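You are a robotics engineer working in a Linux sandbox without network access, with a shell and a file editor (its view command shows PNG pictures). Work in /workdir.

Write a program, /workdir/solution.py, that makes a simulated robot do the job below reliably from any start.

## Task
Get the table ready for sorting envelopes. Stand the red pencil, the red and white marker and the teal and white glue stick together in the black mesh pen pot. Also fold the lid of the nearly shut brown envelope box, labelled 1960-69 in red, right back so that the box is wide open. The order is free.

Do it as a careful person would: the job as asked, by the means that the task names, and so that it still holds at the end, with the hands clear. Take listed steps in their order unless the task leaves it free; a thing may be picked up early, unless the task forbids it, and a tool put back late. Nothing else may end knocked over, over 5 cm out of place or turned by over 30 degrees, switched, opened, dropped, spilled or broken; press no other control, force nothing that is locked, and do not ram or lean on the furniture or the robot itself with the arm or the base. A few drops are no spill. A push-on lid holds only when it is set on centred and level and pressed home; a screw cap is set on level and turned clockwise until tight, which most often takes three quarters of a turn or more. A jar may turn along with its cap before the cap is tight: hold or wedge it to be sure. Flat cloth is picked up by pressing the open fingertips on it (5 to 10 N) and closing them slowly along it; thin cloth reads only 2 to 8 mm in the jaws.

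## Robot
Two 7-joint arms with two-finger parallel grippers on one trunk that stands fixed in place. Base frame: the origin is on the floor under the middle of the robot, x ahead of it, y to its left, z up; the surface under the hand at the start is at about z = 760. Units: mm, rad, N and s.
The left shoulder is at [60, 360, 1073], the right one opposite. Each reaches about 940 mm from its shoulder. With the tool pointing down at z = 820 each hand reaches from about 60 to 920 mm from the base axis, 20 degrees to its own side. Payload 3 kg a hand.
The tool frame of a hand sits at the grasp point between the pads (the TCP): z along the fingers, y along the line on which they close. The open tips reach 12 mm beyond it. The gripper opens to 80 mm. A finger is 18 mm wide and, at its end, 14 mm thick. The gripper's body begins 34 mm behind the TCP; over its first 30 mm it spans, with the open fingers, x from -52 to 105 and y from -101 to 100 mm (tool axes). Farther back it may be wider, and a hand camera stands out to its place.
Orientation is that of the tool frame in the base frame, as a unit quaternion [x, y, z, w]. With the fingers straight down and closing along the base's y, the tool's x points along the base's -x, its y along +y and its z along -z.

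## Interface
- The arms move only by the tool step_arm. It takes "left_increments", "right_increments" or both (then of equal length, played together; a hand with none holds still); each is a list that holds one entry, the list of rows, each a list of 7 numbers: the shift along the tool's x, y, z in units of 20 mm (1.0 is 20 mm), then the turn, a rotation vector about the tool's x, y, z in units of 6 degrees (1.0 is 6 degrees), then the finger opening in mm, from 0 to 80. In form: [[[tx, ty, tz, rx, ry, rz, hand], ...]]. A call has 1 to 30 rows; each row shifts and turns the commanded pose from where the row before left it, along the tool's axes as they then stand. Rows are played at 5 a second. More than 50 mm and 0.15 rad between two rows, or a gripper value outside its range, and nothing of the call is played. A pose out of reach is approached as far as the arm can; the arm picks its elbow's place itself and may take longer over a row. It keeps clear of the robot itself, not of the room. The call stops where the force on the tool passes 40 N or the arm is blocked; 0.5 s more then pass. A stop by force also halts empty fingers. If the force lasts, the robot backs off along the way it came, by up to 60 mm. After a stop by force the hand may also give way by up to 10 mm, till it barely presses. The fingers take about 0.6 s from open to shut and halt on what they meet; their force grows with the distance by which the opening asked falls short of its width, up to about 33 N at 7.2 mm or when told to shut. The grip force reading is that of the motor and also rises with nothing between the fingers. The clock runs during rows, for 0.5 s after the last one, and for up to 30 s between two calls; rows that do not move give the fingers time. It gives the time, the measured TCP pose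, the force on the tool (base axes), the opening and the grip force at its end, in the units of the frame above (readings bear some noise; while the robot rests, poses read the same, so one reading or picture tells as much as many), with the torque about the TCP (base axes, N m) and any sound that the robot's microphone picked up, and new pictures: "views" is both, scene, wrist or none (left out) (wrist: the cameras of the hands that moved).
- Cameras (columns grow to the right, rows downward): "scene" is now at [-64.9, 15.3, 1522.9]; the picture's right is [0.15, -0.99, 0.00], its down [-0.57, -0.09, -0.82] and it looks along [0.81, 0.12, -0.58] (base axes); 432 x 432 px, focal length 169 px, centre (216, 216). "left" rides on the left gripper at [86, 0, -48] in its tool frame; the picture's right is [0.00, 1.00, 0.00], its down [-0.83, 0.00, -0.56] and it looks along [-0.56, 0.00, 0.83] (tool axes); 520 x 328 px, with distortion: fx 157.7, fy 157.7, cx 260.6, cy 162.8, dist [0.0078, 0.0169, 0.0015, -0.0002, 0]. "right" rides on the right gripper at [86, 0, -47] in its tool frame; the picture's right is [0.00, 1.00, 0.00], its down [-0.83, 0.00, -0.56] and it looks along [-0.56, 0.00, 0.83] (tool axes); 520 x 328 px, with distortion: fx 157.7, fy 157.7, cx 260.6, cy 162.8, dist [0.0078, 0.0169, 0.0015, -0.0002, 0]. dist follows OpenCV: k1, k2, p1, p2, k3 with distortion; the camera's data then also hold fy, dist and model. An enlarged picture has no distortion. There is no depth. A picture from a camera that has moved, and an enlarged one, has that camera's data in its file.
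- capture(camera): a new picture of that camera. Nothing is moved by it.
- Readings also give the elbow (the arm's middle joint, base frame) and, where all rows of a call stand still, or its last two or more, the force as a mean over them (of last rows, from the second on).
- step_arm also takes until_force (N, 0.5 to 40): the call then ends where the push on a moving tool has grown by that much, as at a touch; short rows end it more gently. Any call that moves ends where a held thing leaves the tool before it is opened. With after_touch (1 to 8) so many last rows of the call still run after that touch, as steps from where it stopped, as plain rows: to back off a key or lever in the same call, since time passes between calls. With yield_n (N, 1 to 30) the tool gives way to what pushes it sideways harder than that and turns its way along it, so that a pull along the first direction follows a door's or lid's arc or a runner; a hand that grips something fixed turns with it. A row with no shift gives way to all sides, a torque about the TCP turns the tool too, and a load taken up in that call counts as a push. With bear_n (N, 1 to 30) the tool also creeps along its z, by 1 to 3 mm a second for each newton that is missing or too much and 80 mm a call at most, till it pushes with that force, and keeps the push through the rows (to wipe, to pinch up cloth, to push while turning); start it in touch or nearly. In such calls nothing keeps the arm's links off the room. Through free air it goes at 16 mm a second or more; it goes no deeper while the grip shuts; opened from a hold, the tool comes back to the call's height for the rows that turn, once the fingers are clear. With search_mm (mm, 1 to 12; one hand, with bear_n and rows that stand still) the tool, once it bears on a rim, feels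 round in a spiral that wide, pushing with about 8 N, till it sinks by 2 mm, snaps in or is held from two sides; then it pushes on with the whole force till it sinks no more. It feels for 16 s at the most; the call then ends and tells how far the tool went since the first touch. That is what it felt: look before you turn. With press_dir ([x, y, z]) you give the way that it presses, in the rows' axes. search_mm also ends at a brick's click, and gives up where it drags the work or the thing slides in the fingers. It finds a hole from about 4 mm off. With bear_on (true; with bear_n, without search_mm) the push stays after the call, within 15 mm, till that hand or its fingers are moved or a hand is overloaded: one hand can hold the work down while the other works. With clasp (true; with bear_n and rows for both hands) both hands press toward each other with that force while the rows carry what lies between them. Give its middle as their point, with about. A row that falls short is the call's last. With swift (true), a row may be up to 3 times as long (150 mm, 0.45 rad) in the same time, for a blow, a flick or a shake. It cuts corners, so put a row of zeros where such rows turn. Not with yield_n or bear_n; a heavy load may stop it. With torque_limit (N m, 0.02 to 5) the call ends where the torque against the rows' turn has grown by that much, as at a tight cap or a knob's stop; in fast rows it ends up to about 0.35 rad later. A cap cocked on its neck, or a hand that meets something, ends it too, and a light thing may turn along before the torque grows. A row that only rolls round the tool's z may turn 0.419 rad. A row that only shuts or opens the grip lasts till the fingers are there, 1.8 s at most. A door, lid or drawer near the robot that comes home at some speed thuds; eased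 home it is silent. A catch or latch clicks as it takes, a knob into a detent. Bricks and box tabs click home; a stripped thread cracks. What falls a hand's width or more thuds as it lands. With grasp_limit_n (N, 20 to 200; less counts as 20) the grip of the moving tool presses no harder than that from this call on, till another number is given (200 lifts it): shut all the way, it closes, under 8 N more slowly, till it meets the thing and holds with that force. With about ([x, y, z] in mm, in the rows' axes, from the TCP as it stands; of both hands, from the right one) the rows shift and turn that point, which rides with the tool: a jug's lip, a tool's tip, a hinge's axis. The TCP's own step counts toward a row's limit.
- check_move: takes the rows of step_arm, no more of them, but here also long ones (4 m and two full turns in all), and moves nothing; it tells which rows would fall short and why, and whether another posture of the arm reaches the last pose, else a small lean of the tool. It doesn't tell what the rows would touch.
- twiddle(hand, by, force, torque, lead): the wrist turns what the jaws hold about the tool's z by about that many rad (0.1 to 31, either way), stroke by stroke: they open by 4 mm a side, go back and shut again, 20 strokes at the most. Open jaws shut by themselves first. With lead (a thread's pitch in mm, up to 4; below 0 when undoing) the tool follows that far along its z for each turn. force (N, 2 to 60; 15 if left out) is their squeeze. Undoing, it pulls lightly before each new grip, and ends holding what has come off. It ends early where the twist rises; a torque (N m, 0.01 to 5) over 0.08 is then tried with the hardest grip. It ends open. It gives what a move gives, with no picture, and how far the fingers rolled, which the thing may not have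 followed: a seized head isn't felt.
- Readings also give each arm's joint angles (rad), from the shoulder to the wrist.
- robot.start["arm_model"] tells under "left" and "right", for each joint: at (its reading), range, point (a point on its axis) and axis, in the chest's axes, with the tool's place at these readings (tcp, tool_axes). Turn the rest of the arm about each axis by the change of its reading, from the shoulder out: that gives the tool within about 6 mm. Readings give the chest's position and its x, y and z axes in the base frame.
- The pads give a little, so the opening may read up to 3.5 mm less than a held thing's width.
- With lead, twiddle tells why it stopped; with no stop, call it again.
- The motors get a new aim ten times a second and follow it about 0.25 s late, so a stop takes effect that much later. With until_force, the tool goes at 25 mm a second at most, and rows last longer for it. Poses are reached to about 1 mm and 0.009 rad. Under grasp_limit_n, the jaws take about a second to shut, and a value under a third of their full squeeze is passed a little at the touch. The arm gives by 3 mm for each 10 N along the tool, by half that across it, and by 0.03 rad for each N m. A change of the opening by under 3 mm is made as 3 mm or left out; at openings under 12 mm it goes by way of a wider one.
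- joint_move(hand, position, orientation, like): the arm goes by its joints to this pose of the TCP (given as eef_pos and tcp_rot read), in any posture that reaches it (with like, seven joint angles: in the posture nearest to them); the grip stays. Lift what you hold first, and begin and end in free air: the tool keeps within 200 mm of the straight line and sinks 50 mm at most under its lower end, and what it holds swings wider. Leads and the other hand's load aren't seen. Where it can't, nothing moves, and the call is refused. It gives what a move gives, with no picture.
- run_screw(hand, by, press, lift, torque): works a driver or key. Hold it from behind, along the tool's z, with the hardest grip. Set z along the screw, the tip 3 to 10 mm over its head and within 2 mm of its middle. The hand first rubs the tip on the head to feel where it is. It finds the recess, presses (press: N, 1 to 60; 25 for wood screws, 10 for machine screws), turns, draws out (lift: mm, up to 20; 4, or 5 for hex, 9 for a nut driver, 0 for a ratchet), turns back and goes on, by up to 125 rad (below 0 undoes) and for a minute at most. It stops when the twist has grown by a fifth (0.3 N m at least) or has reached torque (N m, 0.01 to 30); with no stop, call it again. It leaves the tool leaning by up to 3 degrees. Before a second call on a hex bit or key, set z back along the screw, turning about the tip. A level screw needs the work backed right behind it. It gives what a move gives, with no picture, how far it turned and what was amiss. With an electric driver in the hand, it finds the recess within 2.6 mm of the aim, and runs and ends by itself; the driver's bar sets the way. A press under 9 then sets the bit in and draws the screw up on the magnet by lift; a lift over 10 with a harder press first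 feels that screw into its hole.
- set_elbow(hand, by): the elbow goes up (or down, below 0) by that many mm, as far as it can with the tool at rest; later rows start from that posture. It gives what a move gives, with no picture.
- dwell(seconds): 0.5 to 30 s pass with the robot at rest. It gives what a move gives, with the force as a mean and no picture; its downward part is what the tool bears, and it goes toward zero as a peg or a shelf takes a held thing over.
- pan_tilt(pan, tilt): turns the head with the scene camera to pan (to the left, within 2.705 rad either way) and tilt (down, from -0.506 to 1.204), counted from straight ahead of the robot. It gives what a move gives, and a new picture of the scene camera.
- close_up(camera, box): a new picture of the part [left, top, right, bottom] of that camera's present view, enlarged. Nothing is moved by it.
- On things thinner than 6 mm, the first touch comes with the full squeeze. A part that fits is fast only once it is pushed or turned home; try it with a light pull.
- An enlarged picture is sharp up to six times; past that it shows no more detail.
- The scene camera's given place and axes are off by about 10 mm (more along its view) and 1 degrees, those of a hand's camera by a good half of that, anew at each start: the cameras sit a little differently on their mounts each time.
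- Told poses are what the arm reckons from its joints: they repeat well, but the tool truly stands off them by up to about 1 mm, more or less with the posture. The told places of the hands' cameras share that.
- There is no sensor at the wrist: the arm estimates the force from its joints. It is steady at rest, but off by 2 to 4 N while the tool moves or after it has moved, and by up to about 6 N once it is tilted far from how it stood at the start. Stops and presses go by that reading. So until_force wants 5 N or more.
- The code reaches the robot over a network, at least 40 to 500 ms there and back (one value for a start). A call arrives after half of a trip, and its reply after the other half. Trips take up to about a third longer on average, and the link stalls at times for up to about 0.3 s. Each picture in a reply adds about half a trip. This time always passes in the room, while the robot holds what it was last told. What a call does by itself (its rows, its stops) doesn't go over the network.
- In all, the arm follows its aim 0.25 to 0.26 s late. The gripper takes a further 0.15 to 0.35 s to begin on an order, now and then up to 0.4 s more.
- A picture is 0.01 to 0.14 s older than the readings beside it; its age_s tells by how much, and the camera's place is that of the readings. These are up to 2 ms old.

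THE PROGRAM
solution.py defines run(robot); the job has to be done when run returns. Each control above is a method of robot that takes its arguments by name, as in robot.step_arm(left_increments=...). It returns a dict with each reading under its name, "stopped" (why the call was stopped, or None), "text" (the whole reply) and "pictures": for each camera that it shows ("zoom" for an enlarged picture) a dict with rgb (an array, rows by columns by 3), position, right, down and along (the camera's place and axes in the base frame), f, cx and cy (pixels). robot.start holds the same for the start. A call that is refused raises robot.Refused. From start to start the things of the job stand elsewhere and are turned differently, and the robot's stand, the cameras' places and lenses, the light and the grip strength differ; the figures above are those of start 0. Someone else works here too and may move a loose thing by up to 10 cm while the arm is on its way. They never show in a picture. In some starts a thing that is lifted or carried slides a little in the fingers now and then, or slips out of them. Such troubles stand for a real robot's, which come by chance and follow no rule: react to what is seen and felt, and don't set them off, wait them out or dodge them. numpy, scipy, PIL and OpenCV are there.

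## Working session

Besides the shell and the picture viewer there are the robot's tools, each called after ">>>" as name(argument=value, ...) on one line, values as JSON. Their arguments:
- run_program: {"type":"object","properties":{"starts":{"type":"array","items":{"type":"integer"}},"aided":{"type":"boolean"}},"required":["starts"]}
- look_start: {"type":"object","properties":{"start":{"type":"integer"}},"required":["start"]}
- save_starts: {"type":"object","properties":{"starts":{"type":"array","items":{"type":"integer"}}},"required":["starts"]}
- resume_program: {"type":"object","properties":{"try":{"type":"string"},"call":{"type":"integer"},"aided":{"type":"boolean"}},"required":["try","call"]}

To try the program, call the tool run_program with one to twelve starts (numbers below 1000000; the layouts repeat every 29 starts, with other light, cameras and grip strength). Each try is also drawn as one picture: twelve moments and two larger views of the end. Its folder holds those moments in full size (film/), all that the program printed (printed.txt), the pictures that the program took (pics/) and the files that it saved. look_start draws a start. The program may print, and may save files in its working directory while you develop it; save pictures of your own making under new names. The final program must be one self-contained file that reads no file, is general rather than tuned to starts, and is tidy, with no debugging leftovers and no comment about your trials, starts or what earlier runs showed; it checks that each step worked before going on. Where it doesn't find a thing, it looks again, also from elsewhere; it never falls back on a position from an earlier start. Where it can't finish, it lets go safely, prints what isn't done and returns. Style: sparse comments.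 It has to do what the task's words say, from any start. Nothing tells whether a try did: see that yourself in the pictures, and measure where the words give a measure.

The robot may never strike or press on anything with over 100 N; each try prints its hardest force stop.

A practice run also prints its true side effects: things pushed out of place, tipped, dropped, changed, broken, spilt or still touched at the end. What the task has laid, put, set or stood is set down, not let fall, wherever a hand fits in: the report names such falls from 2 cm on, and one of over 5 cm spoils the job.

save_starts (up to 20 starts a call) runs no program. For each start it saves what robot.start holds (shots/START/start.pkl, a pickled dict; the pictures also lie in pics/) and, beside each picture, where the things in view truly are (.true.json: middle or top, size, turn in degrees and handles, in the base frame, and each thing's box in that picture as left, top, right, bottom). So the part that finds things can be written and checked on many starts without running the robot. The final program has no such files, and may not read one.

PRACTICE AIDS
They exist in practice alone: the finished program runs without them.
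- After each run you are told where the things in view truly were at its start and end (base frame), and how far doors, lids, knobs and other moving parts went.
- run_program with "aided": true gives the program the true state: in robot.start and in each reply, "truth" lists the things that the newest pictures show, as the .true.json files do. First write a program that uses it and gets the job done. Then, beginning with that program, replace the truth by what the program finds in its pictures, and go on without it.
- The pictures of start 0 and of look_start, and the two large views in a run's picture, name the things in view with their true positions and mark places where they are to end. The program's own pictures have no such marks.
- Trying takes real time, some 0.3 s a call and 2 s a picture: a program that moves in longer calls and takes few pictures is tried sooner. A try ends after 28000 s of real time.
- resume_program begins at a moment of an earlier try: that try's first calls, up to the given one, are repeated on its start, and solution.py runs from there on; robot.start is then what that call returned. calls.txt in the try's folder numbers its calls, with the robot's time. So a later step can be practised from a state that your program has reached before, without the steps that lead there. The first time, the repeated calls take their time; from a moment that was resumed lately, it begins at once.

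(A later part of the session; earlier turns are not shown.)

View /workdir/view/ends24.png

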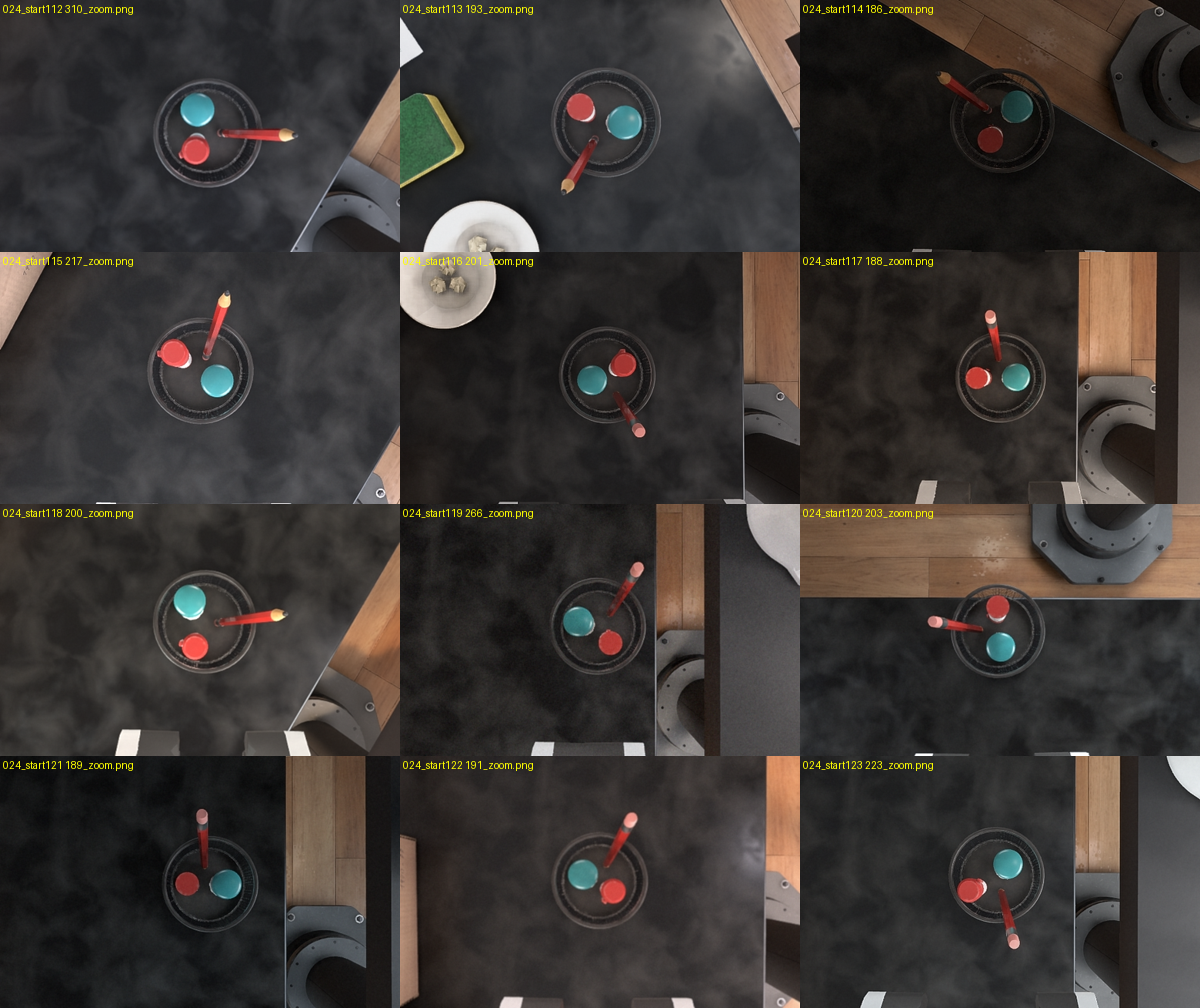

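View /workdir/view/ends25.png

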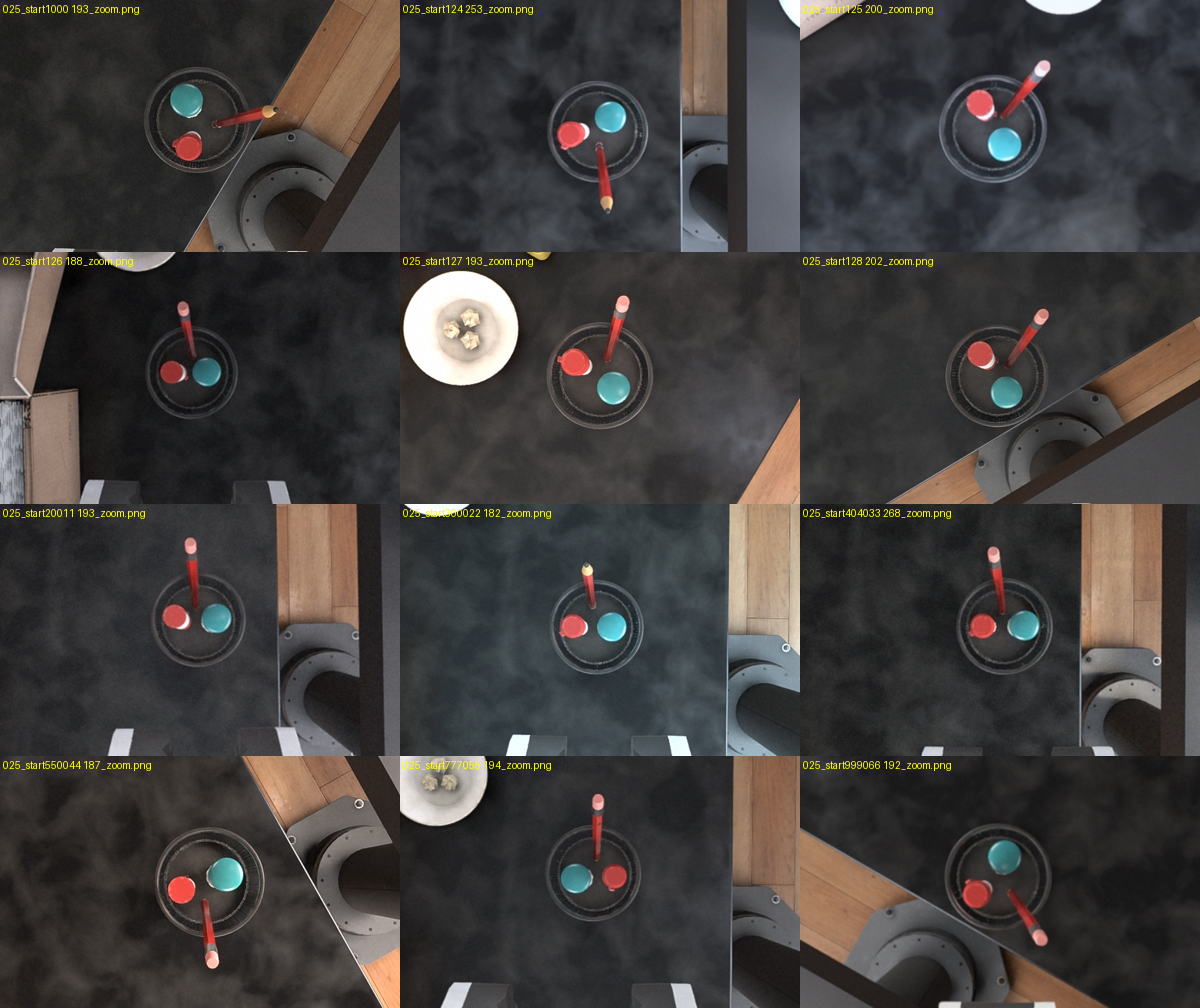

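View /workdir/runs/025_start404033/film.png

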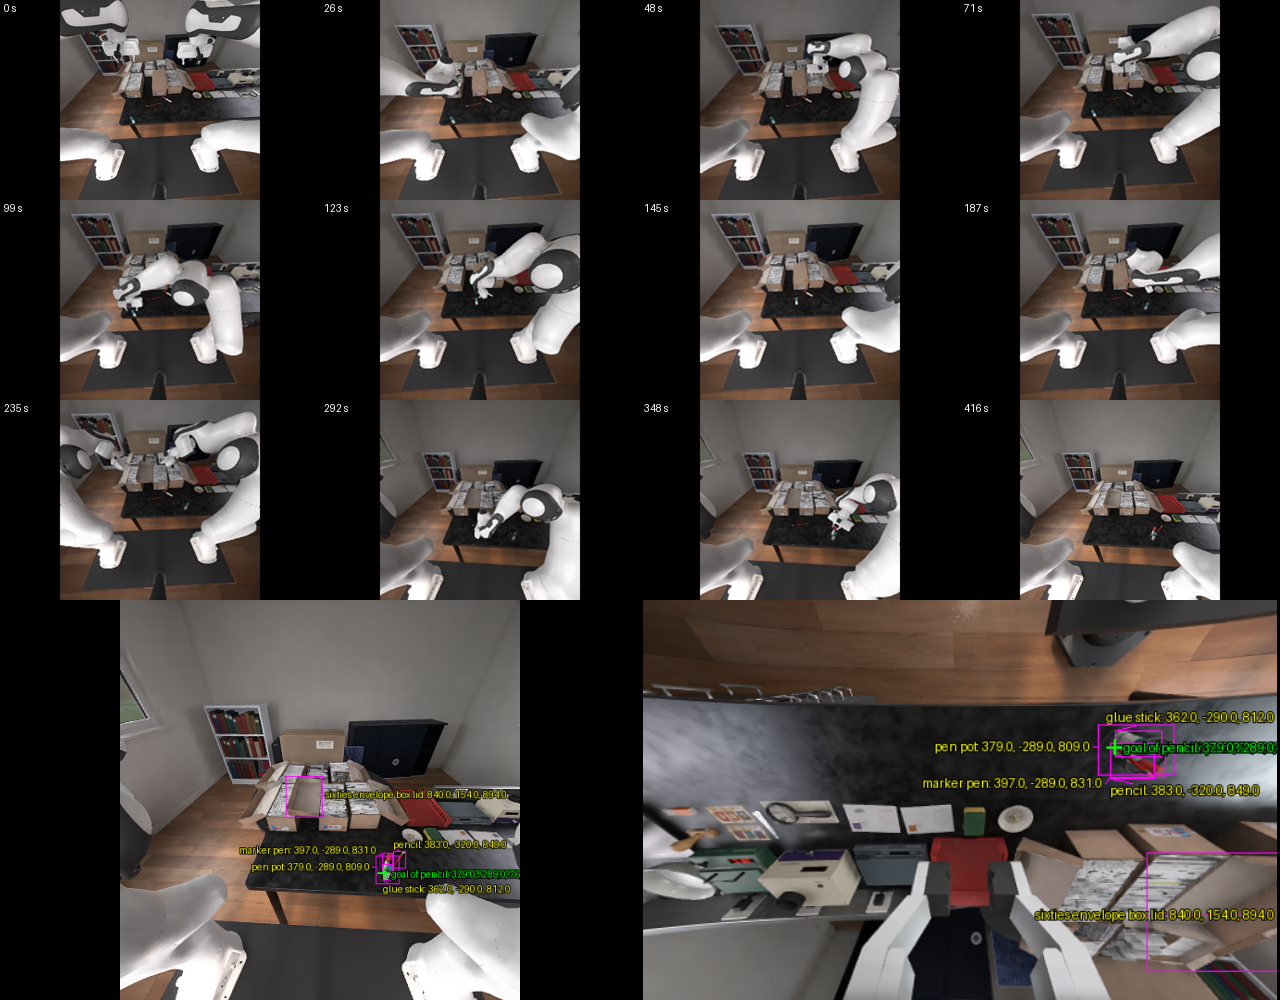

